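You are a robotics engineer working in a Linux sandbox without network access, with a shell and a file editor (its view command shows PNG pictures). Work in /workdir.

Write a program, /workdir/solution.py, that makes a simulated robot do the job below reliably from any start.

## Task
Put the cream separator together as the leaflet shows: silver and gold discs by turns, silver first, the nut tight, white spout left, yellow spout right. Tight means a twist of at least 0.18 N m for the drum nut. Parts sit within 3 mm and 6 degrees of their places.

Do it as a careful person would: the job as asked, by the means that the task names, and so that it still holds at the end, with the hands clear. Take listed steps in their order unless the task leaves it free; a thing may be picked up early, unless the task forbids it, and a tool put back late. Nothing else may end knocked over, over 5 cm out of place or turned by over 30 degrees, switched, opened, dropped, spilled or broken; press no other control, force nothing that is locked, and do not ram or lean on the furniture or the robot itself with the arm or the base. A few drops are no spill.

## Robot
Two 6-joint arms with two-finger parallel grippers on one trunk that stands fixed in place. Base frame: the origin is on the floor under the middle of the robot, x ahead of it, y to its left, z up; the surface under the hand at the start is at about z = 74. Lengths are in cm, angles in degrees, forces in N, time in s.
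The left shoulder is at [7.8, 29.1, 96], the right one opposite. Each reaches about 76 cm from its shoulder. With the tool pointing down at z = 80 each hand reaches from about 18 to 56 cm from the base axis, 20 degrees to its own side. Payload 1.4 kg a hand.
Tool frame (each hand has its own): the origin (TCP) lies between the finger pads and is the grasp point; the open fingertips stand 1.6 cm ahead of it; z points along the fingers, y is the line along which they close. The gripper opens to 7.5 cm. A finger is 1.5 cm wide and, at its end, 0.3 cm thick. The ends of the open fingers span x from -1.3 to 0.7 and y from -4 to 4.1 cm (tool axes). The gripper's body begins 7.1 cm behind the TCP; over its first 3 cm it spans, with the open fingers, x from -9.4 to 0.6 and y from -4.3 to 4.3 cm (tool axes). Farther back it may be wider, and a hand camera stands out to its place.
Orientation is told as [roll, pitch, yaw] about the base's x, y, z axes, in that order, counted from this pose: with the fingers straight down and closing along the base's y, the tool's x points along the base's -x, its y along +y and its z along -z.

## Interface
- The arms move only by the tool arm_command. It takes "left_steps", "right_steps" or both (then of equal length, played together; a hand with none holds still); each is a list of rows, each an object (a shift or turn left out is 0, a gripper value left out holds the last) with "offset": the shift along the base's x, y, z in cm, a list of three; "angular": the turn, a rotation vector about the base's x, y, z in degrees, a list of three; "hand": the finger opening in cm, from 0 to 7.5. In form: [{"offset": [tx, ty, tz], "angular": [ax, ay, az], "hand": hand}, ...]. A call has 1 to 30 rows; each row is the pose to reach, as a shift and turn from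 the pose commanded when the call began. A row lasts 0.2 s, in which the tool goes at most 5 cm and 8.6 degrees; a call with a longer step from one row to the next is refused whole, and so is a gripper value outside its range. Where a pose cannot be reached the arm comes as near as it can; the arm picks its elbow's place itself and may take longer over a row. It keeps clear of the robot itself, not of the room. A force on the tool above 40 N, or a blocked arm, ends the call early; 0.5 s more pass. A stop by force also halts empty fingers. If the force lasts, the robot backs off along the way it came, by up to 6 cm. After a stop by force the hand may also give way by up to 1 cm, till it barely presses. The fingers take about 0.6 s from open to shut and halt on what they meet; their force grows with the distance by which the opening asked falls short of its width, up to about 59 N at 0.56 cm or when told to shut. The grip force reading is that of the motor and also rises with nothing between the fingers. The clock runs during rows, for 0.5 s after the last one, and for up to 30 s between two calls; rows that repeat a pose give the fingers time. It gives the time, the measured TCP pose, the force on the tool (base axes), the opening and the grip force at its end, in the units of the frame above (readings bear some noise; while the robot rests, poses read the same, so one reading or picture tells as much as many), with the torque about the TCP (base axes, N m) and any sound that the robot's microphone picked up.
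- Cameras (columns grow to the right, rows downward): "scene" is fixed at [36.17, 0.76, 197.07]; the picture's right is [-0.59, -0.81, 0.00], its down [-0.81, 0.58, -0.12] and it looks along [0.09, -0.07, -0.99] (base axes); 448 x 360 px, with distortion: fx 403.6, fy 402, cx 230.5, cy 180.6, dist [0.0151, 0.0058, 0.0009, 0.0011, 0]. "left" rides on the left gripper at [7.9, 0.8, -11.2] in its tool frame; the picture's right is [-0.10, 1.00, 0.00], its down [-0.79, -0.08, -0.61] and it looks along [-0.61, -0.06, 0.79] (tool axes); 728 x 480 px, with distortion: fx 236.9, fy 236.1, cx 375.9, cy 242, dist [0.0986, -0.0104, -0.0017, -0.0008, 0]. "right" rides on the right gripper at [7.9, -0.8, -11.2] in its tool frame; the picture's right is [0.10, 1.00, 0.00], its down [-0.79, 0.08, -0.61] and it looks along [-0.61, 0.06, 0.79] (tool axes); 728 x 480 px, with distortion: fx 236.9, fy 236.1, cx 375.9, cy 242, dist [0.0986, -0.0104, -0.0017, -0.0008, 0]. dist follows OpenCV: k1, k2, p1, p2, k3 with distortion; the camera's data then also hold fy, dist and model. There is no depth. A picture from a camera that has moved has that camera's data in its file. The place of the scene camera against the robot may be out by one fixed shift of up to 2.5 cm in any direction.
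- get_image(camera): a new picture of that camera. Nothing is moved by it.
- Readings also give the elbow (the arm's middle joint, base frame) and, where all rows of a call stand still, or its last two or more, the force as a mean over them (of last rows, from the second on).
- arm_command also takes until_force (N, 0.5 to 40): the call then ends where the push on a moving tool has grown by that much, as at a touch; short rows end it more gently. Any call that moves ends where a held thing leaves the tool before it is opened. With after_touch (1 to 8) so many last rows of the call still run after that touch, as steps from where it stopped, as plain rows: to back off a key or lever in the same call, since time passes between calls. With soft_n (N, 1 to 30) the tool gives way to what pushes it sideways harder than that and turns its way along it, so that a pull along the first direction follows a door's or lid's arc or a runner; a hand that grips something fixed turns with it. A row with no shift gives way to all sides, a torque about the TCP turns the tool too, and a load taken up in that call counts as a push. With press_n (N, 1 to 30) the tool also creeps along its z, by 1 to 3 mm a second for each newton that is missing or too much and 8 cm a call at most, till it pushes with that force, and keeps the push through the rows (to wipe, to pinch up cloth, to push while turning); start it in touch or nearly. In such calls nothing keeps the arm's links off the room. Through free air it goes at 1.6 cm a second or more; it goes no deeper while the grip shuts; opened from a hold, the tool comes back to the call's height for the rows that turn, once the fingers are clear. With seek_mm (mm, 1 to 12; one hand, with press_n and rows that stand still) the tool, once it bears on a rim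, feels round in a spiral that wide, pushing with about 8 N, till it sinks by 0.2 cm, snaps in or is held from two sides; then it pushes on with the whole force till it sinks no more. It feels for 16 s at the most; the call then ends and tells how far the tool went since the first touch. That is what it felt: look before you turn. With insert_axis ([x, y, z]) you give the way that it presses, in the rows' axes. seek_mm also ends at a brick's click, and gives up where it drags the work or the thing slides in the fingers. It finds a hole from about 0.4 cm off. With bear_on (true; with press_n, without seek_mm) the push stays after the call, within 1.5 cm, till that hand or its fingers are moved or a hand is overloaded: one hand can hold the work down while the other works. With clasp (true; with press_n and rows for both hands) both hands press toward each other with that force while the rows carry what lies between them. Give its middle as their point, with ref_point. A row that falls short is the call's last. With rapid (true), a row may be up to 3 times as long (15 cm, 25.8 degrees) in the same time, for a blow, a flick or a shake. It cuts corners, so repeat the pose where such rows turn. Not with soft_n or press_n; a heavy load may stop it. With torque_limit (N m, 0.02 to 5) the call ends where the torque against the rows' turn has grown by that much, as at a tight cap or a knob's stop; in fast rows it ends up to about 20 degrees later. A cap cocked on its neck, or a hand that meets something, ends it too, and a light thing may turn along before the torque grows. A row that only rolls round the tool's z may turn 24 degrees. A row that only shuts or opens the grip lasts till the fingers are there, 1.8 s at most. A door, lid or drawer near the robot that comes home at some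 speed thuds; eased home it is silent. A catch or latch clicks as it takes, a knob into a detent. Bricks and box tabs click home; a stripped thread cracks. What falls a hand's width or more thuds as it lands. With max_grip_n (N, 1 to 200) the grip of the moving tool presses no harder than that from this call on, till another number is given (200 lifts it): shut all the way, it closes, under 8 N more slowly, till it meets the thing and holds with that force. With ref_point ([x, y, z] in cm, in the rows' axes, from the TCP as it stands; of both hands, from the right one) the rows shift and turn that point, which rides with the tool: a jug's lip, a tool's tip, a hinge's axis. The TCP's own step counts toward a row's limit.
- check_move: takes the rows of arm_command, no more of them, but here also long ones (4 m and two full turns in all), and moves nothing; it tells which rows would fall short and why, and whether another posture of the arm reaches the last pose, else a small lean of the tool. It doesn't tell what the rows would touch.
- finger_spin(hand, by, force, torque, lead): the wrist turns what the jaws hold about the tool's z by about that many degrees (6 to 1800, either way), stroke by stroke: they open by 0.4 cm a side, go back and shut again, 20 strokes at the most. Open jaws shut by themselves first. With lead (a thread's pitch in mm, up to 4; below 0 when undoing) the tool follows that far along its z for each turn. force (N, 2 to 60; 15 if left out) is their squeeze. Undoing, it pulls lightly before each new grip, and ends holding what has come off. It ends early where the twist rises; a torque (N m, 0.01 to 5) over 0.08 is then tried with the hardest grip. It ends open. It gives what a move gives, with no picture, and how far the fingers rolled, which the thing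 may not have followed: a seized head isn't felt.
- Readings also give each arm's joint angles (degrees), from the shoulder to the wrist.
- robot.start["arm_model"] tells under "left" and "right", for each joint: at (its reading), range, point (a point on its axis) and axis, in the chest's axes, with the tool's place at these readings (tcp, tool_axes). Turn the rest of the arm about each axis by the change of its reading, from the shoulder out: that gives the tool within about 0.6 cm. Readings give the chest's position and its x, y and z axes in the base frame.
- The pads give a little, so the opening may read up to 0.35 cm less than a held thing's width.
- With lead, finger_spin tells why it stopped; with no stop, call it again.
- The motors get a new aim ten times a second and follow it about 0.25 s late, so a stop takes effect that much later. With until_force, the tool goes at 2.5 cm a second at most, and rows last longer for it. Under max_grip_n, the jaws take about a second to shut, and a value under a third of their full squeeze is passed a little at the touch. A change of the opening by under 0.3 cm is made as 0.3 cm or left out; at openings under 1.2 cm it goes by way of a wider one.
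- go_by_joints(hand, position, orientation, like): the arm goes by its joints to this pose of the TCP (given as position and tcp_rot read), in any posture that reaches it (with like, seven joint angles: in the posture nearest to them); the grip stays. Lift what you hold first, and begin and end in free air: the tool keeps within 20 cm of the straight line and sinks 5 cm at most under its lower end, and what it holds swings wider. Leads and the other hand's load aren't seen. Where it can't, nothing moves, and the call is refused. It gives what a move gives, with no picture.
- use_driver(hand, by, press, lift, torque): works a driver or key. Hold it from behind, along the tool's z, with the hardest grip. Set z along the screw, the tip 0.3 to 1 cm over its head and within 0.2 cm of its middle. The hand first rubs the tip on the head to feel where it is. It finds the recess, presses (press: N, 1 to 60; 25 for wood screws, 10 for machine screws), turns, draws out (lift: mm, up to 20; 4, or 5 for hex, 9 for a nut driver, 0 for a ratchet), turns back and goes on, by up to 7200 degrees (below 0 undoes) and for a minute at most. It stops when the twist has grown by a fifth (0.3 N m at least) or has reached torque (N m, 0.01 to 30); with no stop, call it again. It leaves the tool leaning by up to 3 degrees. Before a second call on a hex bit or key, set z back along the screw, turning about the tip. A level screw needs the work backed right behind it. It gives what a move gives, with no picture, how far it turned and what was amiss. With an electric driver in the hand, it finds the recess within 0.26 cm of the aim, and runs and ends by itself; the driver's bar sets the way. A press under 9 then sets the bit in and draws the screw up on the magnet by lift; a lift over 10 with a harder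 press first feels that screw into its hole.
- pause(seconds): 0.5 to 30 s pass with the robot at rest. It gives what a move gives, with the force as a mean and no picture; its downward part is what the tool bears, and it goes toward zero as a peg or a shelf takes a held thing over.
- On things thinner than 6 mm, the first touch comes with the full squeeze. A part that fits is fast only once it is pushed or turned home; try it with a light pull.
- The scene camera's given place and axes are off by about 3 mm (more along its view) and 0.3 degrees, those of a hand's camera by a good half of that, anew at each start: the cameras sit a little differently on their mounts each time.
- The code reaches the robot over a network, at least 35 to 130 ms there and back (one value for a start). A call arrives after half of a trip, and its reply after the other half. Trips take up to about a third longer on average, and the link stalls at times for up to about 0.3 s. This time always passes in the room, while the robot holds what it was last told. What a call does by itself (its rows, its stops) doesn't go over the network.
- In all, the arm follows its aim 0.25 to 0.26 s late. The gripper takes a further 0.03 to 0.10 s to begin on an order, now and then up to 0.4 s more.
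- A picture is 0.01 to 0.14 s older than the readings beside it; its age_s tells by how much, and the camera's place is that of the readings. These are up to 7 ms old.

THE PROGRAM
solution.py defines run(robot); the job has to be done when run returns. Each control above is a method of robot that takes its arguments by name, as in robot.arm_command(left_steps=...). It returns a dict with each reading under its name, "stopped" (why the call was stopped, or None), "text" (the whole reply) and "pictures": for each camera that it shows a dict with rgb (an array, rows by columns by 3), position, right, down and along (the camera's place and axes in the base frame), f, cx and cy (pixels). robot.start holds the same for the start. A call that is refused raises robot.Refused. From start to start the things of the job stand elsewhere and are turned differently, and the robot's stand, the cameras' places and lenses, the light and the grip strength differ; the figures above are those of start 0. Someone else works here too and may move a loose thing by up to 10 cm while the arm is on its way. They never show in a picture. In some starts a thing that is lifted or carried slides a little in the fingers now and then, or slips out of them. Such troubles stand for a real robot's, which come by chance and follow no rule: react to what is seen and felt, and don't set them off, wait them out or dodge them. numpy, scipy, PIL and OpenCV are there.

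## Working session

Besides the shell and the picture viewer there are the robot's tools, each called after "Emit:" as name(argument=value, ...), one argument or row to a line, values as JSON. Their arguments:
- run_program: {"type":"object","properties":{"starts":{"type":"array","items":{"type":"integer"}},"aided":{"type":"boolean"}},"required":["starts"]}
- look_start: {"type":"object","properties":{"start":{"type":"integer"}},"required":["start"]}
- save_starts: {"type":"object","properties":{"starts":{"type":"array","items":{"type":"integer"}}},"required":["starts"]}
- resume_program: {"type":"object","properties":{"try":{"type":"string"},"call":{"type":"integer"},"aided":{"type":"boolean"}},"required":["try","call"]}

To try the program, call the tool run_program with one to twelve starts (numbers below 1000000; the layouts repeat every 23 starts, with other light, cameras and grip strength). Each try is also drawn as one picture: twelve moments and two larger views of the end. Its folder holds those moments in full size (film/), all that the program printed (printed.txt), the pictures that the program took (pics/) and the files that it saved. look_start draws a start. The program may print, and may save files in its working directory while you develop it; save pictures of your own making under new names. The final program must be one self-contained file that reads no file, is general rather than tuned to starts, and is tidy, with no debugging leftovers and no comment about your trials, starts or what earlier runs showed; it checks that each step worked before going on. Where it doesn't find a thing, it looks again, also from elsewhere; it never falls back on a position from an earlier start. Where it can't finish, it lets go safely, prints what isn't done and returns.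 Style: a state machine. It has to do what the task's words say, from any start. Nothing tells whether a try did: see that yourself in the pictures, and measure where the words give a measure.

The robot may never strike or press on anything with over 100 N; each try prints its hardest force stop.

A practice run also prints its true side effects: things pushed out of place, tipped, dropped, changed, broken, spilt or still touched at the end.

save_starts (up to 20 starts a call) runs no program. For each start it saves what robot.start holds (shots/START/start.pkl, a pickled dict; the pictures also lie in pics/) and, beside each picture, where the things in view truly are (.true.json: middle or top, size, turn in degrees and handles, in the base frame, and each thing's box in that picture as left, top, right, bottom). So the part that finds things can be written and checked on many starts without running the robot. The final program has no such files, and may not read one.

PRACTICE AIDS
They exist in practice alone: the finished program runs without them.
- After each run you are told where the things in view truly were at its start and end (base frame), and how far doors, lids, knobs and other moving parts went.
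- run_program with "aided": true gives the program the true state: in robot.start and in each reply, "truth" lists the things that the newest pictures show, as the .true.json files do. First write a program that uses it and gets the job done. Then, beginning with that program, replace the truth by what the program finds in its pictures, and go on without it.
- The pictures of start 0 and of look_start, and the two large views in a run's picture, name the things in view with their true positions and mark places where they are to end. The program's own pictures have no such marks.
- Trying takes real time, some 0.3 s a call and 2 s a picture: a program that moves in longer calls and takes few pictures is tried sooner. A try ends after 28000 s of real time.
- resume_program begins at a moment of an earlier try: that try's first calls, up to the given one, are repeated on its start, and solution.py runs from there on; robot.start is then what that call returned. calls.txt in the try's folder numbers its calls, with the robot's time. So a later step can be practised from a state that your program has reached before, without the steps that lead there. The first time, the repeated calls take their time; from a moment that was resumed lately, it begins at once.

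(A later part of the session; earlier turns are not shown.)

```bash
cd /workdir; cat src/20_parts.py src/30_arm.py
```

```text
# ---------------------------------------------------------------- the parts

TABLE, TRAY = 74.0, 74.8
WORK_AREA = ((20.0, 82.0), (-72.0, 62.0))

# Colours are ranges of log(red / green), log(blue / green) and log(brightness).
SILVER = ((-0.25, 0.14), (-0.22, 0.25), (-0.9, 2))
STEEL = ((-0.25, 0.17), (-0.27, 0.25), (-1.7, 2))
GOLD = ((0.0, 0.55), (-9, -0.7), (-2, 2))
BRASS = ((0.0, 0.55), (-9, -0.55), (-1.8, 2))
BLUE = ((-9, -0.25), (0.2, 9), (-2.2, 2))
GREEN = ((-9, -0.12), (-0.9, 0.05), (-2.2, 2))
RED = ((0.6, 9), (-9, 0.2), (-1.4, 2))
MAROON = ((0.5, 9), (-9, 0.2), (-3.5, -0.7))
BLACK = ((-0.5, 0.4), (-1.2, 0.5), (-9, -1.9))


def spout(top):
    """The lines and the rod of a level trough that points along x."""
    lines = [((5.9, y, top), (13.4, y, top), 1.0) for y in (-1.1, -0.85, 0.85, 1.1)]
    lines += [((5.9, y, top - 1.6), (13.4, y, top - 1.6), 0.3) for y in (-1.1, 1.1)]
    return dict(lines=lines, rods=[((7.0, 0, top - 0.8), (12.8, 0, top - 0.8), 1.3, 0)])


def label_lines():
    """The border of the label on the stand, which faces away from the crank."""
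    low, high = ([r * level(180 + a) + z * UP for a in np.linspace(-34.5, 34.5, 7)] for r, z in ((5.07, 3.85), (4.82, 6.4)))
    border = low + high[::-1] + low[:1]
    return [(a, b, 2.0 if a[2] != b[2] else 0.5) for a, b in zip(border, border[1:])]


def foot_marks():
    return [(spin(a) @ (2.55, y, 0.97), spin(a) @ (3.35, y, 0.97), 2.0) for a in (0, 90, 180, 270) for y in (-0.1, 0.1)]


DISC = [(0.84, 1.5, 0), (1.2, 1.5, 0), (2.65, 0, 0), (2.81, 0.22, 1), (1.28, 1.7, 1), (0.84, 1.7, 1)]
SHAPES = {
    "stand": Shape([(0, 0, 0), (7.5, 0.15, .7), (7.5, 0.97, .7), (7.0, 1.5, .5), (5.24, 1.5, .2), (4.64, 8.05, .1), (5.38, 9.2, .3),
                    (5.38, 11.52, .7), (5.2, 11.8, .3), (5.0, 11.8, 1), (5.0, 9.95, .2), (0, 9.95, 0)], MAROON, label_lines(),
                   [((4.9, 0, 6), (8.4, 0, 6), 0.55, 1), ((8.6, 0, 6), (8.6, -6.3, 6), 0.55, 0.5),
                    ((9.0, -6.3, 6), (13.4, -6.3, 6), 0.8, 1)]),
    "foot": Shape([(0, 0, 0), (3.42, 0.1, .5), (3.42, 0.97, 1), (2.46, 0.97, .7), (1.25, 2.06, .5), (0.81, 2.06, .3),
                   (0.81, 8.0, .5), (0.61, 8.15, 0), (0.61, 9.5, .3), (0.48, 9.7, 1), (0, 9.7, 0)], STEEL, foot_marks(), period=90.0),
    "silver": Shape(DISC, SILVER),
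    "gold": Shape(DISC, GOLD),
    "neck": Shape([(0.82, 1.4, 0), (1.1, 1.3, 0), (2.6, 0, 0), (2.86, 0.03, 1), (1.22, 1.45, .3), (1.22, 2.8, 1), (0.82, 2.8, 1)], BLUE),
    "hood": Shape([(0.84, 6.2, 0), (3.05, 4.3, 0), (3.05, 0, 0), (3.29, 0, .5), (3.29, 4.5, 1), (1.79, 6.0, .5),
                   (1.79, 7.2, 1), (0.84, 7.2, 1)], STEEL),
    "nut": Shape([(0.62, 0, 0), (1.48, 0, .5), (1.48, 1.4, 1), (0.62, 1.4, 1)], BRASS),
    "white": Shape([(3.69, 0.8, .7), (5.55, 0.8, 0), (5.55, 0, 0), (5.85, 0, 1), (5.85, 5.6, 1), (5.57, 5.6, 1),
                    (5.57, 1.1, .3), (4.0, 1.1, 0), (4.0, 2.6, .7), (3.69, 2.6, .7)], SILVER, **spout(2.3)),
    "yellow": Shape([(2.48, 0.7, .7), (5.1, 0.7, 0), (5.1, 0, 0), (5.45, 0, 0), (5.45, 0.7, 0), (5.85, 0.7, 1), (5.85, 4.6, 1),
                     (5.63, 4.6, 1), (5.63, 0.95, .3), (2.48, 0.95, 1)], GOLD, **spout(2.4)),
    "chamber": Shape([(0, 0.7, 0), (5.1, 0.7, 0), (5.1, 0, 0), (5.45, 0, 0), (5.45, 0.7, 0), (5.85, 0.7, 1), (5.85, 4.0, 1),
                      (5.64, 4.0, 1), (5.64, 0.96, .3), (3.12, 0.96, .2), (3.12, 1.77, .7), (2.92, 1.77, .7), (2.92, 0.96, .3),
                      (0, 0.96, 0)], GREEN),
    "float": Shape([(0, 0, 0), (2.6, 0.18, 1), (2.6, 0.98, .7), (2.42, 1.22, .5), (0.81, 1.22, .2), (0.81, 2.5, .4),
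                    (0.6, 2.7, .5), (0, 2.7, 0)], RED),
    "bowl": Shape([(0.86, 0.6, 0), (5.1, 0.6, 0), (5.1, 0, 0), (5.45, 0, 0), (5.45, 1.1, .3), (8.0, 4.0, .7), (8.0, 8.5, 1),
                   (7.7, 8.5, 1), (7.7, 4.0, .5), (5.18, 1.4, .3), (1.2, 1.4, 0), (1.2, 3.4, 1), (0.86, 3.4, 1)], STEEL),
    "plug": Shape([(0, 0, 0), (0.6, 0, 0), (0.6, 9.0, 0), (1.2, 9.0, 1), (1.2, 10.6, .5), (1.0, 10.8, .7), (0, 10.8, 0)], BLACK),
}
COUNTS = dict.fromkeys(SHAPES, 1) | {"silver": 5, "gold": 4}
REST = dict.fromkeys(SHAPES, TRAY) | {"stand": TABLE, "silver": TRAY + 1.3, "gold": TRAY + 1.3}
WEIGHTS = {"foot": 1.2, "hood": 2.0, "white": 1.0, "yellow": 1.0, "chamber": 1.0, "bowl": 4.0}    # N
PEG = Shape([(0, -1.3, 0), (0.8, -1.3, 0), (0.8, 1.6, 0), (0, 1.6, 0)])
HOLDERS = {"silver": PEG, "gold": PEG, "plug": Shape([(0, -0.3, 0), (1.4, -0.3, 0), (1.4, 1.8, 0), (0, 1.8, 0)])}

# How a part is pinched: the pinch's distance from the axis, the height of the fingertips, the height at which the
# fingers are centred on it, the width between the pads, the opening on the way there, and the squeeze.
Pinch = namedtuple("Pinch", "offset tip level width opening force")
PINCHES = {
    "stand": Pinch(5.19, 10.35, 11.7, 0.45, 3.0, 200),
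    "foot": Pinch(0, 5.0, 6.5, 1.6, 4.5, 200),
    "silver": Pinch(0, -0.6, 0.2, 5.6, 7.5, 25),
    "gold": Pinch(0, -0.6, 0.2, 5.6, 7.5, 25),
    "neck": Pinch(0, 1.7, 2.5, 2.45, 5.0, 30),
    "hood": Pinch(0, 1.8, 3.2, 6.6, 7.5, 40),
    "nut": Pinch(0, 0.35, 1.0, 2.95, 4.8, 40),
    "white": Pinch(5.71, 3.4, 5.4, 0.35, 2.4, 200),
    "yellow": Pinch(5.74, 2.4, 4.4, 0.35, 2.6, 200),
    "chamber": Pinch(5.74, 1.9, 3.9, 0.35, 2.6, 200),
    "float": Pinch(0, 1.5, 2.2, 1.6, 4.0, 30),
    "bowl": Pinch(7.85, 5.6, 8.2, 0.35, 3.0, 200),
    "plug": Pinch(0, 8.8, 9.9, 2.4, 5.0, 40),
}

# The leaflet's steps. Heights are over the table: where the part sits, and below which it is threaded on or in. The bases
# are the parts that it is lined up with. The turn is from the crank's direction. A part may be let go a drop over its
# seat, or twisted clockwise before it is let go.
Step = namedtuple("Step", "kind seat entry bases turn drop twist", defaults=((), None, 0, 0))
STEPS = [Step("foot", 10.0, 11.8, ("stand",), turn=0)]
STEPS += [Step(("silver", "gold")[i % 2], 11.05 + 0.4 * i, 19.7, ("stand", "foot"), drop=1.2) for i in range(9)]
STEPS += [Step("neck", 14.65, 19.7, ("stand", "foot")),
          Step("hood", 11.0, 19.7, ("stand", "foot", "neck")),
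          Step("nut", 19.2, 19.7, ("hood", "foot"), twist=50),
          Step("white", 11.0, 19.7, ("stand", "hood", "nut"), turn=90),
          Step("yellow", 15.9, 19.7, ("stand", "hood", "nut", "white"), turn=-90),
          Step("chamber", 19.8, 20.5, ("stand", "white", "yellow")),
          Step("float", 20.8, 23.8, ("yellow", "chamber")),
          Step("bowl", 23.1, 23.8, ("white", "yellow", "chamber")),
          Step("plug", 24.05, 26.5, ("bowl",))]
NUT_SEAT = 18.2         # where the nut is when it is screwed down
NUT_TORQUE = 0.38       # N m beyond what the wrist reads while the nut turns freely


# ---------------------------------------------------------------- the arms

STIFFNESS = np.degrees([5, 5, 5, 0.5, 0.27, 0.17])    # N m per radian
PLAY = np.radians([0.03, 0.27, 0.14, 0.6, 0.5, 0.55])    # how far friction keeps each joint behind its command
MARGINS = np.radians([[5, 5], [5, 5], [20, 5], [3, 3], [12, 12], [4, 4]])
FINGER_LINES = [[(0.49, 4.12, 1.53), (0.54, 4.53, -1.02), (0.54, 5.69, -3.82)],
                [(-0.56, 3.81, 1.63), (-2.17, 3.89, 0.24), (-3.76, 4.06, -1.12)]]
FINGERS = Shape([(0, 0, 0), (0.01, 0, 0), (0, 0.01, 0)], lines=[
    (np.multiply(a, (1, side, 1)), np.multiply(b, (1, side, 1)), 1.0)
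    for line in FINGER_LINES for a, b in zip(line, line[1:]) for side in (-1, 1)])
# Balls (x, z, radius) that make up a finger, and (x, y, z, radius) for the rest of the hand, in tool axes.
FINGER_BALLS = np.array([(0.55, 1.45, .15), (-0.3, 1.45, .15), (0.5, 0.5, .25), (-1.3, 0.5, .25), (0.3, -0.7, .4), (-1.3, -0.7, .4),
                         (-2.7, -0.8, .4), (0, -2.2, .65), (-2, -2.2, .65), (-4.1, -2.3, .65), (-0.3, -4, 1), (-2.4, -4, 1),
                         (-4.5, -4, 1), (-6.6, -4.3, 1), (-0.5, -6, 1.2), (-3, -6, 1.2), (-5.6, -6, 1.2), (-8.4, -5.4, 1.2)])
HAND_BALLS = np.array([(x, y, -8.6, 1.7) for x in (-1, -4.4, -7.8) for y in (-3.3, 0, 3.3)]
                      + [(-4.4, 0, -12, 3.3), (-4.4, 0, -16.7, 3.6), (1.5, 0, -12.2, 0.9), (4, 0, -12.2, 0.9),
                         (6.2, 0, -12.2, 1.1), (8.6, 0, -12.1, 2.3)])


def placed(balls, pose):
    return np.c_[pose(balls[:, :3]), balls[:, 3]]


def turn_between(a, b, axis):
    """The angle about an axis from one vector to another."""
    return np.arctan2(axis @ cross(a, b), a @ b - (a @ axis) * (b @ axis))


class Arm:
    """One arm: its kinematics, how the true hand differs from the readings, and its motions."""

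    def __init__(self, robot, hand):
        self.robot, self.hand = robot, hand
        self.side = 1 if hand == "left" else -1
        start, model = robot.start, robot.start["arm_model"][hand]
        chest = Pose(start["chest position"], squared_up(start["chest axes"]))
        used = [i for i, (low, high) in enumerate(model["range"]) if high > low]
        self.home = np.radians(model["at"])[used]
        self.limits = np.radians(model["range"])[used] + MARGINS * [1, -1]
        self.points = chest(np.array(model["point"])[used])
        self.axes = unit(np.array(model["axis"])[used]) @ chest.R.T
        self.home_tool = chest * Pose(model["tcp"], squared_up(model["tool_axes"]))
        self.wrist = self.points[5] + self.axes[5] * ((self.points[4] - self.points[5]) @ self.axes[5])
        self.offsets, self.flex, self.shift = np.zeros(6), np.zeros(6), np.zeros(3)
        self.q = self.sent = self.joints(self.read_pose(start))
        self.adrift = False     # whether the commanded pose is in doubt
        self.opening, self.force, self.torque = start[hand + "_grip_width"], np.zeros(3), np.zeros(3)
        self.lens = View(start["pictures"][hand], hand, 7.5)
        self.mount = self.read_pose(start).inverse() * self.lens.pose
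        self.lens.pose = Pose()
        self.load = self.hold = None    # the thing in the hand, and its pose in tool axes

    # ---- kinematics

    def chain(self, q):
        """The tool's pose, and each joint's point and axis, at some joint angles."""
        moved, points, axes = Pose(), [], []
        for point, axis, angle in zip(self.points, self.axes, q - self.home):
            points.append(moved(point))
            axes.append(moved.R @ axis)
            R = turn(axis * angle)
            moved = moved * Pose(point - R @ point, R)
        return moved * self.home_tool, np.array(points), np.array(axes)

    def joints(self, pose):
        """The joint angles that give a tool pose, or None beyond the arm's length."""
        (p1, p2, p3, p4, _, _), (a1, a2, _, _, a5, a6) = self.points, self.axes
        motion = pose * self.home_tool.inverse()
        d1 = turn_between(self.wrist - p1, motion(self.wrist) - p1, a1)
        back = turn(-a1 * d1)
        R = back @ motion.R
        sense = np.sign(a2 @ cross(a5, a6))
        d5 = np.arcsin(np.clip(sense * a2 @ R @ a6, -1, 1)) - np.arcsin(sense * a2 @ a6)
        pitch = turn_between(turn(a5 * d5) @ a6, R @ a6, a2)
        d6 = turn_between(a5, (turn(a2 * pitch) @ turn(a5 * d5)).T @ R @ a5, a6)
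        reach = back @ (motion(self.wrist) - p1) + p1 - turn(a2 * pitch) @ (self.wrist - p4) - p2
        upper, fore = p3 - p2, p4 - p3
        bend = (reach @ reach - upper @ upper - fore @ fore) / (2 * np.sqrt((upper @ upper) * (fore @ fore)))
        if abs(bend) > 1:
            return None
        bent = turn_between(upper, fore, a2)
        d3 = np.sign(bent) * np.arccos(bend) - bent
        d2 = turn_between(upper + turn(a2 * d3) @ fore, reach, a2)
        return wrap(self.home + [d1, d2, d3, pitch - d2 - d3, d5, d6], 2 * np.pi)

    def weight_torques(self, q):
        """About how hard the arm's own weight turns each joint (N m)."""
        tool, points, axes = self.chain(q)
        masses = ((1, 10, (points[1] + points[2]) / 2), (2, 8, (points[2] + points[3]) / 2), (3, 5, points[4]),
                  (5, 8, tool((-4.4, 0, -9))))
        return sum((np.arange(6) <= last) * np.cross(points - centre, axes)[:, 2] * -weight / 100 for last, weight, centre in masses)

    def true_chain(self, q):
        """The same as it truly lies at some readings."""
        tool, points, axes = self.chain(q + self.offsets + self.flex * self.weight_torques(q))
        return tool.shifted(self.shift), points + self.shift, axes

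    def pose_at(self, q):
        return self.true_chain(q)[0]

    @property
    def pose(self):
        return self.pose_at(self.q)

    def solve(self, pose, slack=0.0):
        """The readings at which the tool truly has a pose, or None if it can't get there."""
        true = self.joints(pose.shifted(-self.shift))
        if true is None:
            return None
        q = true - self.offsets
        q = q - self.flex * self.weight_torques(q)
        return q if self.room(q) > -slack else None

    def room(self, q):
        """Degrees to the nearest joint limit."""
        return np.degrees(min((q - self.limits[:, 0]).min(), (self.limits[:, 1] - q).min()))

    def outward(self, point):
        return heading(np.asarray(point) - self.points[0])

    def balls(self, q, opening=None, loaded=True):
        """Centres and radii of balls that cover the fingers, the hand, the forearm and the load."""
        tool, points, _ = self.true_chain(q)
        x, z, r = FINGER_BALLS.T
        half = (self.opening if opening is None else opening) / 2
        hand = [np.c_[x, side * (half + r), z, r] for side in (-1, 1)] + [HAND_BALLS + [0, 0, 0, 0.5]]
        if loaded and self.load:
            hand.append(placed(self.load.shape.balls, self.hold))
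        links = np.vstack([np.linspace(points[2], points[3], 5), points[4]])
        return np.vstack([placed(np.vstack(hand), tool), np.c_[links, np.full(6, 4.0)]])

    # ---- motion

    def read_pose(self, reply):
        R = Rotation.from_euler("xyz", reply[self.hand + "_tcp_rot"], degrees=True).as_matrix()
        return Pose(reply[self.hand + "_position"], R @ TOOL_DOWN)

    def read(self, reply):
        """Takes in a reply. Returns why its call ended short, or None."""
        self.q = self.joints(self.read_pose(reply))
        self.opening = reply[self.hand + "_grip_width"]
        self.force, self.torque = np.array(reply[self.hand + "_ft_force"]), np.array(reply[self.hand + "_torque"])
        stopped = reply.get("stopped") or next((key for key in reply if "out of reach" in key), None)
        if stopped:
            self.sent, self.adrift = self.q, True
        return stopped

    def take_up(self):
        """In free air: gives the pose outright, so that it is known again from where the rows count."""
        pose = self.chain(self.q)[0]
        angles = Rotation.from_matrix(pose.R @ TOOL_DOWN).as_euler("xyz", degrees=True)
        self.sent, self.adrift = self.q, False
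        self.read(self.robot.go_by_joints(hand=self.hand, position=pose.p.tolist(), orientation=angles.tolist(),
                                          like=np.insert(np.degrees(self.q), 2, 0).tolist()))

    def send(self, path, opening=None, hold=0, **options):
        """Plays a path of commanded joint angles. Returns why it was stopped, or None."""
        path = list(path) + [path[-1]] * hold
        for first in range(0, len(path), 30):
            origin, rows = self.chain(self.sent)[0], []
            for q in path[first:first + 30]:
                pose = self.chain(q)[0]
                rows.append({"offset": (pose.p - origin.p).tolist(), "angular": np.degrees(turn_vector(pose.R @ origin.R.T)).tolist()})
                if opening is not None:
                    rows[-1]["hand"] = float(opening)
            reply = self.robot.arm_command(**{self.hand + "_steps": rows}, **options)
            self.sent = path[first:first + 30][-1]
            if stopped := self.read(reply):
                return stopped
        return None

    def steps(self, a, b, stride):
        """Joint angles from a (left out) to b, so close that the tool goes a stride (cm) at most in each step."""
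        poses = [self.chain(q)[0] for q in np.linspace(a, b, 2 + int(abs(b - a).max() / 0.15))]
        longest = max(max(np.linalg.norm(p.p - o.p), np.degrees(np.linalg.norm(turn_vector(p.R @ o.R.T))) / 2)
                      for p, o in zip(poses, poses[1:]))
        return list(np.linspace(a, b, int(np.ceil((len(poses) - 1) * longest / stride + 1e-6)) + 1)[1:])

    def follow(self, goals, stride=3.0, pull=np.zeros(6), **options):
        """Goes through some readings. The commands lead by each joint's friction, and by its give under the load and
        under a pull (N and N cm)."""
        path, at = [self.sent], self.q
        for goal in goals:
            tool, points, axes = self.chain(goal)
            torques = np.c_[np.cross(axes, tool.p - points), axes] @ pull
            if self.load:
                torques += np.cross(axes, (tool * self.hold)(self.load.shape.middle) - points)[:, 2] * WEIGHTS.get(self.load.kind, 0)
            lead = PLAY * np.clip((goal - at) / np.radians(0.15), -1, 1) + torques / 100 / STIFFNESS
            for q in self.steps(at, goal, stride):
                path += self.steps(path[-1], q + lead, 4.0)
            at = goal
        return self.send(path[1:], **options)

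    def line(self, pose, start=None):
        """Readings along the straight way to a pose."""
        start = start or self.pose
        size = max(np.linalg.norm(pose.p - start.p) / 2.5, np.degrees(np.linalg.norm(turn_vector(pose.R @ start.R.T))) / 8)
        goals = [self.solve(start.toward(pose, share), 2.5) for share in np.linspace(0, 1, int(size) + 2)[1:]]
        if any(q is None for q in goals):
            raise Trouble(f"the {self.hand} arm can't reach {np.round(pose.p, 1)}")
        return goals

    def glide(self, pose, stride=1.0, **options):
        return self.follow(self.line(pose), stride, **options)

    def move(self, pose, stride=1.0, **options):
        """Goes straight to a pose, where nothing ought to stop it."""
        stopped = self.glide(pose, stride, **options)
        if stopped:
            raise Trouble(f"the {self.hand} arm was stopped: {stopped}")

    def settle(self, pose, tolerance=0.15, point=(0, 0, 0)):
        """Goes to a pose in free air, and again until a point in tool axes has got there."""
        for _ in range(3):
            self.move(pose, hold=1)
            if np.linalg.norm((self.pose(point) - pose(point)) * [1, 1, 0.5]) < tolerance:
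                return

    def seek(self):
        """Presses down and feels round for a hole. Returns how far the tool sank after it first touched."""
        reply = self.robot.arm_command(**{self.hand + "_steps": [{}, {}]}, press_n=6, seek_mm=5, insert_axis=[0, 0, -1])
        self.read(reply)
        self.sent, self.adrift = self.q, True
        return -reply.get(f"the {self.hand} tool went since the first touch", (0, 0, 0))[2]

    def holds(self):
        """Whether the fingers are still as far apart as the load keeps them."""
        return self.load is not None and self.opening > max(0.1, 0.3 * PINCHES[self.load.kind].width)

    def grip(self, opening, force=200):
        self.send([self.sent], opening, hold=1, max_grip_n=force)

    def look(self):
        """A picture, with the camera placed as well as the arm knows it."""
        view = View(self.robot.get_image(camera=self.hand)["pictures"][self.hand], self.hand, self.opening)
        view.arm, view.q, view.pose = self, self.q, self.pose * self.mount
        return view

    def find_fingers(self, views):
        """Sets the camera's place on the hand from the open fingers in some pictures."""
        blend = copy.copy(views[0])
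        blend.tone = np.percentile([np.minimum(v.tone, 0.6) for v in views], 70, axis=0).astype(np.float32)
        blend.free, blend.pose = np.ones_like(blend.free), self.mount
        fit = Fit(blend, [(FINGERS, Pose())], Pose(), spread(0.25, 0.25, 0.05, 0.05), turned=True, blurs=(4, 3, 2, 1.3, 1, 1))
        if fit.match > 0.5:
            self.mount = fit.pose.inverse() * self.mount
        return fit
```

```bash
cd /workdir; cat src/40_survey.py src/50_plan.py
```

```text
# ---------------------------------------------------------------- finding the parts, and calibrating the arms on them

class Thing:
    """A part and where it is believed to be."""

    def __init__(self, kind, pose):
        self.kind, self.shape, self.pose = kind, SHAPES[kind], pose
        self.sightings = []

    @property
    def body(self):
        return self.shape, self.pose

    def overlaps(self, shape, pose):
        """Whether another body would stand in the same place."""
        return np.linalg.norm((pose(shape.middle) - self.pose(self.shape.middle))[:2]) < 0.8 * (shape.radius + self.shape.radius)


class Sighting:
    """A part's pose as one picture shows it, kept in the camera's frame."""

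    def __init__(self, kind, fit):
        self.kind, self.view = kind, fit.view
        self.local = fit.view.pose.inverse() * fit.pose
        axes = np.kron(np.eye(2), fit.view.pose.R)
        self.information = axes.T @ fit.information @ axes
        self.worth = (fit.match - 0.35) * np.sqrt(fit.weight)

    @property
    def pose(self):
        return self.view.pose * self.local


def hiders_of(view, pose, things):
    """The bodies that may stand between the camera and a place."""
    sight = pose.p - view.pose.p
    near = []
    for thing in things:
        to = thing.pose(thing.shape.middle) - view.pose.p
        nearest = to - sight * np.clip(to @ sight / (sight @ sight), 0, 1)
        if np.linalg.norm(nearest) < thing.shape.radius + thing.shape.height / 2 + 5:
            near.append(thing.body)
    return near


def convincing(fit, shape, least=0.45, beyond_doubt=1.0):
    colour = fit.view.share(shape.colour, fit.pose(shape.skin(60)))[0]
    return fit.match > least and fit.weight > 12 and fit.shown > 0.4 and (colour > 0.3 or fit.match > beyond_doubt)


def detect(view, kind, known, rough=False, rests=None, area=WORK_AREA):
    """Sightings of one kind of part in a picture, apart from the places of known things."""
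    shape, found = SHAPES[kind], []
    for rest in rests or [Pose(UP * REST[kind])]:
        peaks = colour_peaks(view, shape, rest, area, 40)
        peaks = [p for p in peaks if not any(t.overlaps(shape, p) for t in known)]
        for guess in peaks[:COUNTS[kind] + (2 if rough else 6)]:
            hiders = hiders_of(view, guess, known)
            guess, score = align(view, shape, guess, 0.7 + 0.15 * shape.radius, 2.5 if rough else 1.0, hiders)
            if score < 0.1:
                continue
            fits = [Fit(view, [(shape, Pose())], guess, spread(1.5, 1.5, 6), hiders, blurs=blurs)
                    for blurs in ((2, 1.3, 0.9, 0.8), (5, 3.5, 2.5, 1.8, 1.3, 0.9, 0.8))]
            fit = max(fits, key=lambda f: f.match)
            if convincing(fit, shape) and abs(fit.pose.p[2] - rest.p[2]) < (3.5 if rough else 1.5):
                found.append(Sighting(kind, fit))
    return found


def gather(sightings, known=(), reach=4.0):
    """Groups sightings into things; of those that claim one place or exceed their number, the best seen stay."""
    groups = []
    for s in sorted(sightings, key=lambda s: -s.worth):
        near = [t for t in groups if t.kind == s.kind and np.linalg.norm(t.pose.p - s.pose.p) < reach]
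        if not near:
            near = [Thing(s.kind, s.pose)]
            groups += near
        if all(other.view is not s.view for other in near[0].sightings):
            near[0].sightings.append(s)
    things = list(known)
    for t in sorted(groups, key=lambda t: -sum(s.worth for s in t.sightings)):
        if sum(o.kind == t.kind for o in things) < COUNTS[t.kind] and not any(o.overlaps(*t.body) for o in things):
            things.append(t)
    return things[len(known):]


# How far each may be off: the joints' zeros, their flex, the arm's base, and the camera's place and turn on the hand.
ARM_DOUBT = np.r_[np.radians([0.4, 0.7, 0.9, 3, 1.5, 2]), np.radians([1e-3, 0.1, 0.15, 0.4, 1e-3, 1e-3]), [1.5] * 3,
                  [0.03] * 3, np.radians([0.2] * 3)]
TIP_DOUBT = 0.5
VIEW_DOUBT = np.r_[[0.06] * 3, np.radians([0.12] * 3)]


def error_slopes(arm, q, of_camera):
    """The true pose of the camera or of the tool, and its shift and turn per error of the arm."""
    tool, points, axes = arm.true_chain(q)
    pose = tool * arm.mount if of_camera else tool
    by_joint = np.vstack([np.cross(axes, pose.p - points).T, axes.T])
    return pose, np.hstack([by_joint, by_joint * arm.weight_torques(q), np.eye(6)[:, :3], of_camera * np.kron(np.eye(2), tool.R)])


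def calibrate(arms, views, things, rounds=6):
    """Finds the arms' errors and the things' poses with which all sightings agree."""
    n = len(ARM_DOUBT)
    first_view, first_thing = n * len(arms), n * len(arms) + 6 * len(views)
    columns_of = {arm: n * i + np.arange(n) for i, arm in enumerate(arms)}
    columns_of |= {item: first_view + 6 * i + np.arange(6) for i, item in enumerate(views + things)}
    prior = np.r_[np.tile(ARM_DOUBT, len(arms)), np.tile(VIEW_DOUBT, len(views)), np.full(6 * len(things), 10)] ** -2.0
    x, mounts = np.zeros(len(prior)), {arm: arm.mount for arm in arms}
    for arm in arms:
        x[columns_of[arm][:15]] = np.r_[arm.offsets, arm.flex, arm.shift]

    def add(columns, slope, weight, miss):
        H[np.ix_(columns, columns)] += slope.T @ weight @ slope
        pull[columns] -= slope.T @ weight @ miss

    for step in range(rounds + 1):
        H, pull, slopes = np.diag(prior), -prior * x, {}
        for arm in arms:
            arm.offsets, arm.flex, arm.shift, shift, twist = np.split(x[columns_of[arm]], [6, 12, 15, 18])
            arm.mount = Pose(mounts[arm].p + shift, turn(twist) @ mounts[arm].R)
            usual = np.mean([view.q for view in views if view.arm is arm], 0)
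            tool, slope = error_slopes(arm, usual, False)
            add(columns_of[arm], slope[:3], np.eye(3) / TIP_DOUBT ** 2, tool.p - arm.chain(usual)[0].p)
        for view in views:
            camera, slope = error_slopes(view.arm, view.q, True)
            own = x[columns_of[view]]
            view.pose, slopes[view] = Pose(camera.p + own[:3], turn(own[3:]) @ camera.R), np.hstack([slope, np.eye(6)])
        if step == rounds:
            return
        for thing in things:
            off = np.r_[0, 0, thing.pose.p[2] - REST[thing.kind], cross(UP, thing.pose.axis)]
            strange = (off[2] / 0.15) ** 2 + (off[3:] @ off[3:]) / np.radians(1.5) ** 2
            firm = np.r_[0, 0, 0.06 ** -2, [np.radians(0.5) ** -2] * 3] / (1 + strange * step / 3) ** 2
            add(columns_of[thing], np.eye(6), np.diag(firm), off)
            for s in thing.sightings:
                seen, axes = s.pose, np.kron(np.eye(2), s.view.pose.R)
                weight = axes @ s.information @ axes.T
                miss = np.r_[thing.pose.p - seen.p, cross(seen.axis, thing.pose.axis)]
                lever = np.block([[np.eye(3), np.cross(seen.p - s.view.pose.p, np.eye(3))], [np.zeros((3, 3)), np.eye(3)]])
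                add(np.r_[columns_of[s.view.arm], columns_of[s.view], columns_of[thing]], np.hstack([-lever @ slopes[s.view], np.eye(6)]),
                    weight / (1 + miss @ weight @ miss / (12 if step else 3000)), miss)
        change = np.linalg.solve(H, pull)
        x[:first_thing] += change[:first_thing]
        for thing in things:
            d = change[columns_of[thing]]
            thing.pose = Pose(thing.pose.p + d[:3], turn(d[3:]) @ thing.pose.R)


def refit(view, thing, others, doubt, reach=0.0, turned=False):
    """A known thing fitted anew in a picture, or None where the picture doesn't show it."""
    middle = thing.pose(thing.shape.middle)
    if view.share(thing.shape.colour, thing.pose(thing.shape.skin(30)))[1] < 0.4:
        return None
    hiders = hiders_of(view, thing.pose, [t for t in others if t is not thing])
    guess = align(view, thing.shape, thing.pose, reach, reach, hiders)[0] if reach else thing.pose
    fit = Fit(view, [(thing.shape, Pose())], guess, doubt, hiders, turned)
    return fit if convincing(fit, thing.shape, 0.4, 0.6) and np.linalg.norm(middle - view.pose.p) < 32 + 4 * thing.shape.radius else None


def refit_slid(view, thing, others):
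    """A part in the hand fitted anew after it has swung about the pinch or slid in it, or None."""
    tool, hiders, fits = view.arm.pose, [t.body for t in others], []
    for angle in (-45, -30, -15, 0, 15, 30, 45):
        guess = align(view, thing.shape, thing.pose.turned(turn(tool.R[:, 1] * np.radians(angle)), tool.p), 1.5, 1.0, hiders)[0]
        fits.append(Fit(view, [(thing.shape, Pose())], guess, spread(0.8, 0.8, 10, 10), hiders, True, WIDE_BLURS[1:]))
    fit = max(fits, key=lambda f: f.match)
    return fit if convincing(fit, thing.shape, 0.45, 0.6) else None


def resting_poses(kind):
    """The ways in which a part that was moved may rest."""
    return [Pose(UP * height) for height in sorted({REST[kind], TRAY if kind in HOLDERS else REST[kind]})]


def fuse(fits):
    """The pose on which the fits in several pictures agree."""
    first = fits[0].pose
    weights = [np.linalg.inv(fit.doubt + spread(0.1, 0.1, 0.2, 0.2)) for fit in fits]
    offs = [np.r_[fit.pose.p - first.p, turn_vector(fit.pose.R @ first.R.T)] for fit in fits]
    step = np.linalg.solve(sum(weights), sum(w @ off for w, off in zip(weights, offs)))
    return Pose(first.p + step[:3], turn(step[3:]) @ first.R)


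def find_turn(views, thing, others):
    """Turns a thing about its axis to where its spout, crank or marks show. Returns how clear that is."""
    turns = np.arange(0, thing.shape.period, 3.0)
    scores = sum(turn_scores(view, thing.shape, pose, turns, hiders_of(view, pose, [t for t in others if t is not thing]))
                 for view, pose in views)
    best = turns[scores.argmax()]
    thing.pose = thing.pose * Pose(R=spin(best))
    return scores.max() - scores[abs(wrap(turns - best, thing.shape.period)) > 15].max()


def work_out(arms, views):
    """All parts that some pictures show; the arms are calibrated on the way."""
    plain = ("gold", "silver", "neck", "hood", "yellow", "chamber", "float", "plug", "stand")
    sightings = [s for view in views for kind in plain for s in detect(view, kind, (), rough=True)]
    for reach in (4.0, 2.0):
        things = gather(sightings, reach=reach)
        calibrate(arms, views, things)
    things = [t for t in things if len(t.sightings) > 1]
    for kind in SHAPES:
        if sum(t.kind == kind for t in things) < COUNTS[kind]:
            things += gather([s for view in views for s in detect(view, kind, things)], things, 2.0)
    for _ in range(2):
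        for thing in things:
            fits = [refit(view, thing, things, spread(0.5, 0.5, 2)) for view in views]
            thing.sightings = [Sighting(thing.kind, fit) for fit in fits if fit]
        calibrate(arms, views, things, 4)
    for thing in things:
        if thing.shape.lines and thing.sightings:
            find_turn([(s.view, Pose(s.pose.p, thing.pose.R)) for s in thing.sightings], thing, things)
    return [t for t in things if t.sightings]


# ---------------------------------------------------------------- planning grips, ways and viewpoints

BACK_OFF = 6.0      # how far behind a grip the hand stops to look
LIFT = 2.8          # how far a part is lifted straight up
HOVER = 0.8         # how far over the stack a part is lined up
TILTS = range(0, 71, 5)


def gap(balls, bodies, floor=TRAY):
    """The least distance from some balls to the floor, the robot's trunk and shoulders, and some bodies; exact up to 4 cm."""
    x, y, z, r = balls.T
    trunk = np.hypot(np.maximum(x - 17.2, 0), np.maximum(z - 85.7, 0))
    shoulder = np.hypot(np.maximum(np.hypot(x - 6, abs(y) - 30) - 6, 0), np.maximum(z - 101, 0))
    least = (np.minimum(np.minimum(trunk, shoulder), z - floor) - r).min()
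    for shape, pose in bodies:
        near = balls[np.linalg.norm(balls[:, :3] - pose(shape.middle), axis=1) - balls[:, 3] < shape.extent + 4]
        if len(near):
            least = min(least, (shape.distance(pose.inverse()(near[:, :3])) - near[:, 3]).min())
    return least


def backed(tool, distance):
    return tool.shifted(-distance * tool.axis)


def grip_pose(pinch, azimuth, tilt, side):
    """The tool's pose in a part's frame, leaning toward an azimuth, with the wedge of each finger centred on the pinch."""
    t, depth = np.radians(tilt), pinch.level - pinch.tip
    corner = np.array([1.6 * np.sin(t) - 0.55 * np.cos(t), 0, -1.6 * np.cos(t) - 0.55 * np.sin(t)])
    ahead = (1.1 * np.cos(t) - depth * np.tan(t) + (depth - 1.1 * np.sin(t)) * np.tan(np.radians(42) - t)) / 2
    return Pose(R=spin(azimuth)) * Pose([-ahead, side * pinch.offset, pinch.tip] - corner, tool_axes(0, tilt))


def ease(arm, tools, opening, bodies, floor=TRAY, load=None):
    """How comfortably the arm takes some tool poses: (the least gap, a score), or None if it can't."""
    readings = []
    for tool in tools:
        readings.append(arm.solve(tool))
        if readings[-1] is None:
            return None
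    balls = np.vstack([arm.balls(q, opening, False) for q in readings])
    least = gap(balls, bodies, floor)
    room = min(arm.room(q) for q in readings)
    twist = max(abs(np.degrees(q[4]) - 90) + 0.3 * abs(np.degrees(q[5])) for q in readings)
    return least, 4 * min(least, 0.8) + 0.15 * min(room, 10) - 0.02 * twist


def plan_setting(arm, step, hold, axis, bodies):
    """The best turn about the stack's axis for setting a part down that is held so: (score, turn), or None."""
    pinch, options = PINCHES[step.kind], []
    period = SHAPES[step.kind].period
    turns = np.arange(0, 360, 10) if step.turn is None else step.turn + np.arange(0, 360, period)
    for angle in turns:
        tools = [axis * Pose(UP * (step.entry + HOVER), spin(angle)) * hold.inverse(),
                 axis * Pose(UP * (step.seat + step.drop), spin(angle - step.twist)) * hold.inverse()]
        found = ease(arm, tools + [backed(tools[1], 3)], pinch.width + 1.0, bodies, min(TRAY, axis.p[2]))
        if found and found[0] > 0:
            options.append((found[1], angle))
    return max(options, default=None)


def plan_grip(arm, thing, step, axis, others):
    """The best grip with which a part can be both taken and set down, as the tool's pose in the part's frame, or None."""
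    pinch, bodies, options = PINCHES[thing.kind], others + [thing.body], []
    floor = min(TRAY, thing.pose.p[2] - 0.3 * angle_between(UP, thing.pose.axis))
    for tilt, side in itertools.product(TILTS, (-1, 1) if pinch.offset else (1,)):
        takes = []
        for lean in range(-80, 81, 10):
            grip = grip_pose(pinch, arm.outward(thing.pose.p) + lean - thing.pose.yaw, tilt, side)
            tool = thing.pose * grip
            found = ease(arm, [tool.shifted(LIFT * UP), tool, backed(tool, BACK_OFF / 2), backed(tool, BACK_OFF)], pinch.opening, bodies, floor)
            if found and found[0] > 0.05:
                takes.append((found[1] - abs(tilt - 15) / 40, grip))
        takes.sort(key=lambda take: -take[0])
        for score, grip in takes[:1 if step.turn is None else None]:
            setting = plan_setting(arm, step, grip.inverse(), axis, others)
            if setting:
                options.append((score + setting[0], grip))
    return max(options, key=lambda option: option[0], default=(0, None))[1]


def plan_turning(arms, axis, bodies):
    """The best stroke for screwing the nut down: (arm, tilt, the azimuths from first to last), or None."""
    pinch, options = PINCHES["nut"], []
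    for arm, tilt in itertools.product(arms, range(0, 41, 4)):
        def clear(azimuth):
            tools = [axis * Pose(UP * height) * grip_pose(pinch, azimuth, tilt, 1) for height in (NUT_SEAT, NUT_SEAT + 3.5)]
            found = ease(arm, tools, pinch.opening, bodies)
            return bool(found) and found[0] > 0

        for free, azimuths in itertools.groupby(arm.outward(axis.p) - axis.yaw + np.arange(100, -101, -10), clear):
            azimuths = list(azimuths)
            spare = max(len(azimuths) - 13, 0) // 2
            if free and len(azimuths) > 3:
                options.append((10 * min(len(azimuths), 13) - 2.5 * tilt, arm, tilt, azimuths[spare:spare + 13]))
    return max(options, key=lambda option: option[0])[1:] if options else None


def plan_way(arm, goal, bodies):
    """Readings that lead to a goal clear of some bodies: straight, or with the arm raised at the shoulder."""
    ends = [gap(arm.balls(q), bodies) for q in (arm.q, goal)]
    best = (-np.inf, None)
    for first, last in sorted(itertools.product(range(0, 41, 8), repeat=2), key=lambda pair: sum(pair) + max(pair)):
        corners = [arm.q, arm.q - np.radians([0, first, 0, 0, 0, 0]), goal - np.radians([0, last, 0, 0, 0, 0]), goal]
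        if min(arm.room(q) for q in corners[1:3]) < -2.5:
            continue
        path = [q for a, b in zip(corners, corners[1:]) for q in arm.steps(a, b, 2.0)]
        spare = np.inf
        for i, q in enumerate(path):
            wanted = min(2.5, ends[0] - 0.3 + 0.35 * i, ends[1] - 0.3 + 0.35 * (len(path) - 1 - i))
            spare = min(spare, gap(arm.balls(q), bodies) - wanted)
            if spare < min(best[0], 0):
                break
        if spare > best[0]:
            best = spare, [b for a, b in zip(corners, corners[1:]) if abs(b - a).max() > 0] or [goal]
        if spare >= 0:
            break
    if best[0] < -1.2:
        raise Trouble(f"no clear way for the {arm.hand} arm")
    return best[1]


def plan_vantage(arm, points, bodies, distance=22.0, swing=0.0, rise=40.0):
    """Readings at which the hand's camera sees some points, from about a given way round and up."""
    middle = np.mean(points, 0)
    grid = np.array(list(itertools.product(range(-45, 46, 15), range(10, 71, 10), (1, 1.2, 1.45), range(-45, 46, 15), range(0, 51, 10))))
    bearing, pitch, far, pan, tilt = grid.T
    a, b = np.radians(arm.outward(middle) + bearing), np.radians(pitch)
    eyes = middle - (far * distance)[:, None] * np.c_[np.cos(a) * np.cos(b), np.sin(a) * np.cos(b), -np.sin(b)]
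    axes = Rotation.from_euler("yz", np.c_[-tilt, np.degrees(a) + pan], degrees=True).as_matrix() @ TOOL_DOWN
    pixels = arm.lens.project((points - eyes[:, None]) @ axes @ arm.mount.R)
    score = 8 * arm.lens.sees(pixels).mean(1) - (abs(bearing - swing) + abs(pitch - rise) + 0.4 * abs(pan)) / 30 - 2 * far
    score -= np.linalg.norm(pixels.clip(0, arm.lens.size).mean(1) - [arm.lens.centre[0], 130], axis=1) / 400
    for i in np.argsort(-score)[:2500]:
        q = arm.solve(Pose(eyes[i] - axes[i] @ arm.mount.p, axes[i]))
        if q is not None and gap(arm.balls(q), bodies) > 3:
            return q
    raise Trouble(f"the {arm.hand} hand finds no place to look from")


class Floor:
    """Where the stand can be: its flange on the bare table, and its crank clear of the parts."""

    ORIGIN, CELL, SIZE = np.array([15.0, -40.0]), 0.5, (140, 150)
    CRANK = np.array([(8.6, 0), (8.6, -3), (8.6, -6.3), (11, -6.3), (13.6, -6.3)])
    PIVOT = 5.6         # a sideways pull at the rim turns the stand about a point this far beyond its axis

    def __init__(self, views, stand):
        self.cells = np.dstack([*(self.ORIGIN[:, None, None] + self.CELL * np.indices(self.SIZE)), np.full(self.SIZE, TABLE + 0.4)])
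        tones, back = [], stand.pose.inverse()
        for view in views:
            pixels = view.project(self.cells)
            seen = view.sees(pixels) & (unit(view.pose.p - self.cells)[..., 2] > 0.5)
            seen[seen] = ~stand.shape.hides(back(view.pose.p), back(self.cells[seen]))
            tones.append(np.ma.array(view.lookup(view.tone, pixels)[..., 0], mask=~seen))
        tone = np.ma.median(np.ma.stack(tones), 0).filled(0)
        away = np.linalg.norm(self.cells - stand.pose.p, axis=2)
        taken = (tone < 0.7 * np.percentile(tone[(away > 8.5) & (away < 13)], 60)) & (away > 8.6)
        taken = cv2.morphologyEx(taken.astype(np.uint8), cv2.MORPH_OPEN, np.ones((4, 4), np.uint8), anchor=(-1, -1))
        self.bare = cv2.distanceTransform(1 - taken, cv2.DIST_L2, 5) * self.CELL - stand.shape.radius
        self.bare[self.cells[..., 0] > max(stand.pose.p[0], 52) + 2] = 0
        demerit = np.hypot(self.cells[..., 0] - 25, self.cells[..., 1] + 9) + 0.8 * np.clip(4 - self.bare, 0, 4)
        self.goal = self.cells.reshape(-1, 3)[np.argmin(demerit + 99 * ((self.bare < 1.2) | (self.cells[..., 0] < 34)))][:2]

    def at(self, image, places):
        return View.lookup(image.astype(np.float32), ((places - self.ORIGIN) / self.CELL)[..., ::-1])

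    def room(self, places, yaws):
        """How much the stand has to spare at some places and turns."""
        c, s = np.cos(np.radians(yaws))[..., None], np.sin(np.radians(yaws))[..., None]
        crank = places[..., None, :] + np.stack([c * self.CRANK[:, 0] - s * self.CRANK[:, 1], s * self.CRANK[:, 0] + c * self.CRANK[:, 1]], -1)
        return np.minimum(self.at(self.bare, places) - 0.8, self.at(self.clear, crank).min(-1) - 2.3)

    def chart(self, bodies):
        """Works out how much swinging leads to the goal from each place and turn, going round some bodies."""
        self.clear = np.min([shape.distance(pose.inverse()(self.cells + 5.6 * UP)) for shape, pose in bodies], 0)
        i, j, k = np.indices((36, 41, 36))
        toll = np.where(self.room(self.goal + np.stack([i - 4, j - 20], -1), 10.0 * k) > 0, 1.0, 6.0)
        self.far = np.full(toll.shape, 999.0)
        self.far[4, 20, 0] = 0
        for _ in range(60):
            for move in itertools.product((-1, 0, 1), repeat=3):
                shift, twist = np.hypot(*move[:2]), 1.2 * abs(move[2])
                self.far = np.minimum(self.far, np.roll(self.far, move, (0, 1, 2)) + toll * (max(shift, twist) + 0.35 * min(shift, twist)))

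    def cost(self, places, yaws):
        return map_coordinates(self.far, [*(places - self.goal + (4, 20)).T, yaws / 10], order=1, mode="grid-wrap")

    def strokes(self, pose):
        """Swings by the rim, best first: the azimuth of the grip, and the stand's poses on the way.

        A straight pull at the rim would tip the stand, so each swing draws it only a little toward the grip."""
        turns = np.r_[-52:-12:4, -12:13:1.5, 16:53:4]
        azimuth, angle, draw = (g.ravel() for g in np.meshgrid(np.arange(0, 360, 10), turns, np.linspace(0, 0.05, 3), indexing="ij"))
        swept = angle[:, None] * np.linspace(0, 1, 13)
        moves = (draw * abs(angle) + 1j * self.PIVOT * np.radians(angle))[:, None] / 12 * np.exp(1j * np.radians(azimuth[:, None] + swept))
        moves[:, 1:], moves[:, 0] = (moves[:, 1:] + moves[:, :-1]) / 2, 0
        places, yaws = pose.p[:2] + np.dstack([moves.real, moves.imag]).cumsum(1), pose.yaw + swept
        room = self.room(places[:, ::2], yaws[:, ::2])
        cost = self.cost(places[:, -1], yaws[:, -1]) + 999 * (room.min(1) < np.minimum(room[:, 0], 0) - 0.05)
        for i in np.argsort(cost)[:np.sum(cost < self.cost(places[:1, 0], yaws[:1, 0])[0] - 0.1)]:
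            yield azimuth[i], [Pose([*p, pose.p[2]], spin(yaw)) for p, yaw in zip(places[i], yaws[i])]


def plan_stroke(arms, floor, stand, bodies):
    """The best pull that an arm can make: (arm, grip in the stand's frame, the stand's poses), or None."""
    pinch = PINCHES["stand"]
    for azimuth, poses in floor.strokes(stand.pose):
        options = []
        for arm, side in itertools.product(arms, (-1, 1)):
            lean = azimuth - 90 * side
            if abs(wrap(lean - arm.outward(stand.pose.p))) > 80:
                continue
            for tilt in range(5, 46, 8):
                grip = grip_pose(pinch, lean - stand.pose.yaw, tilt, side)
                tools = [poses[-1] * grip, poses[0] * grip, poses[6] * grip] + [backed(p * grip, BACK_OFF) for p in (poses[0], poses[-1])]
                found = ease(arm, tools, pinch.opening, bodies)
                if found and found[0] > 1.5 and min(arm.room(arm.solve(tool)) for tool in tools[:3]) > 4:
                    if ease(arm, tools[1:2], pinch.opening, [stand.body])[0] > -0.05:
                        options.append((found[1] - tilt / 15, arm, grip))
        if options:
            return *max(options, key=lambda option: option[0])[1:], poses
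    return None
```

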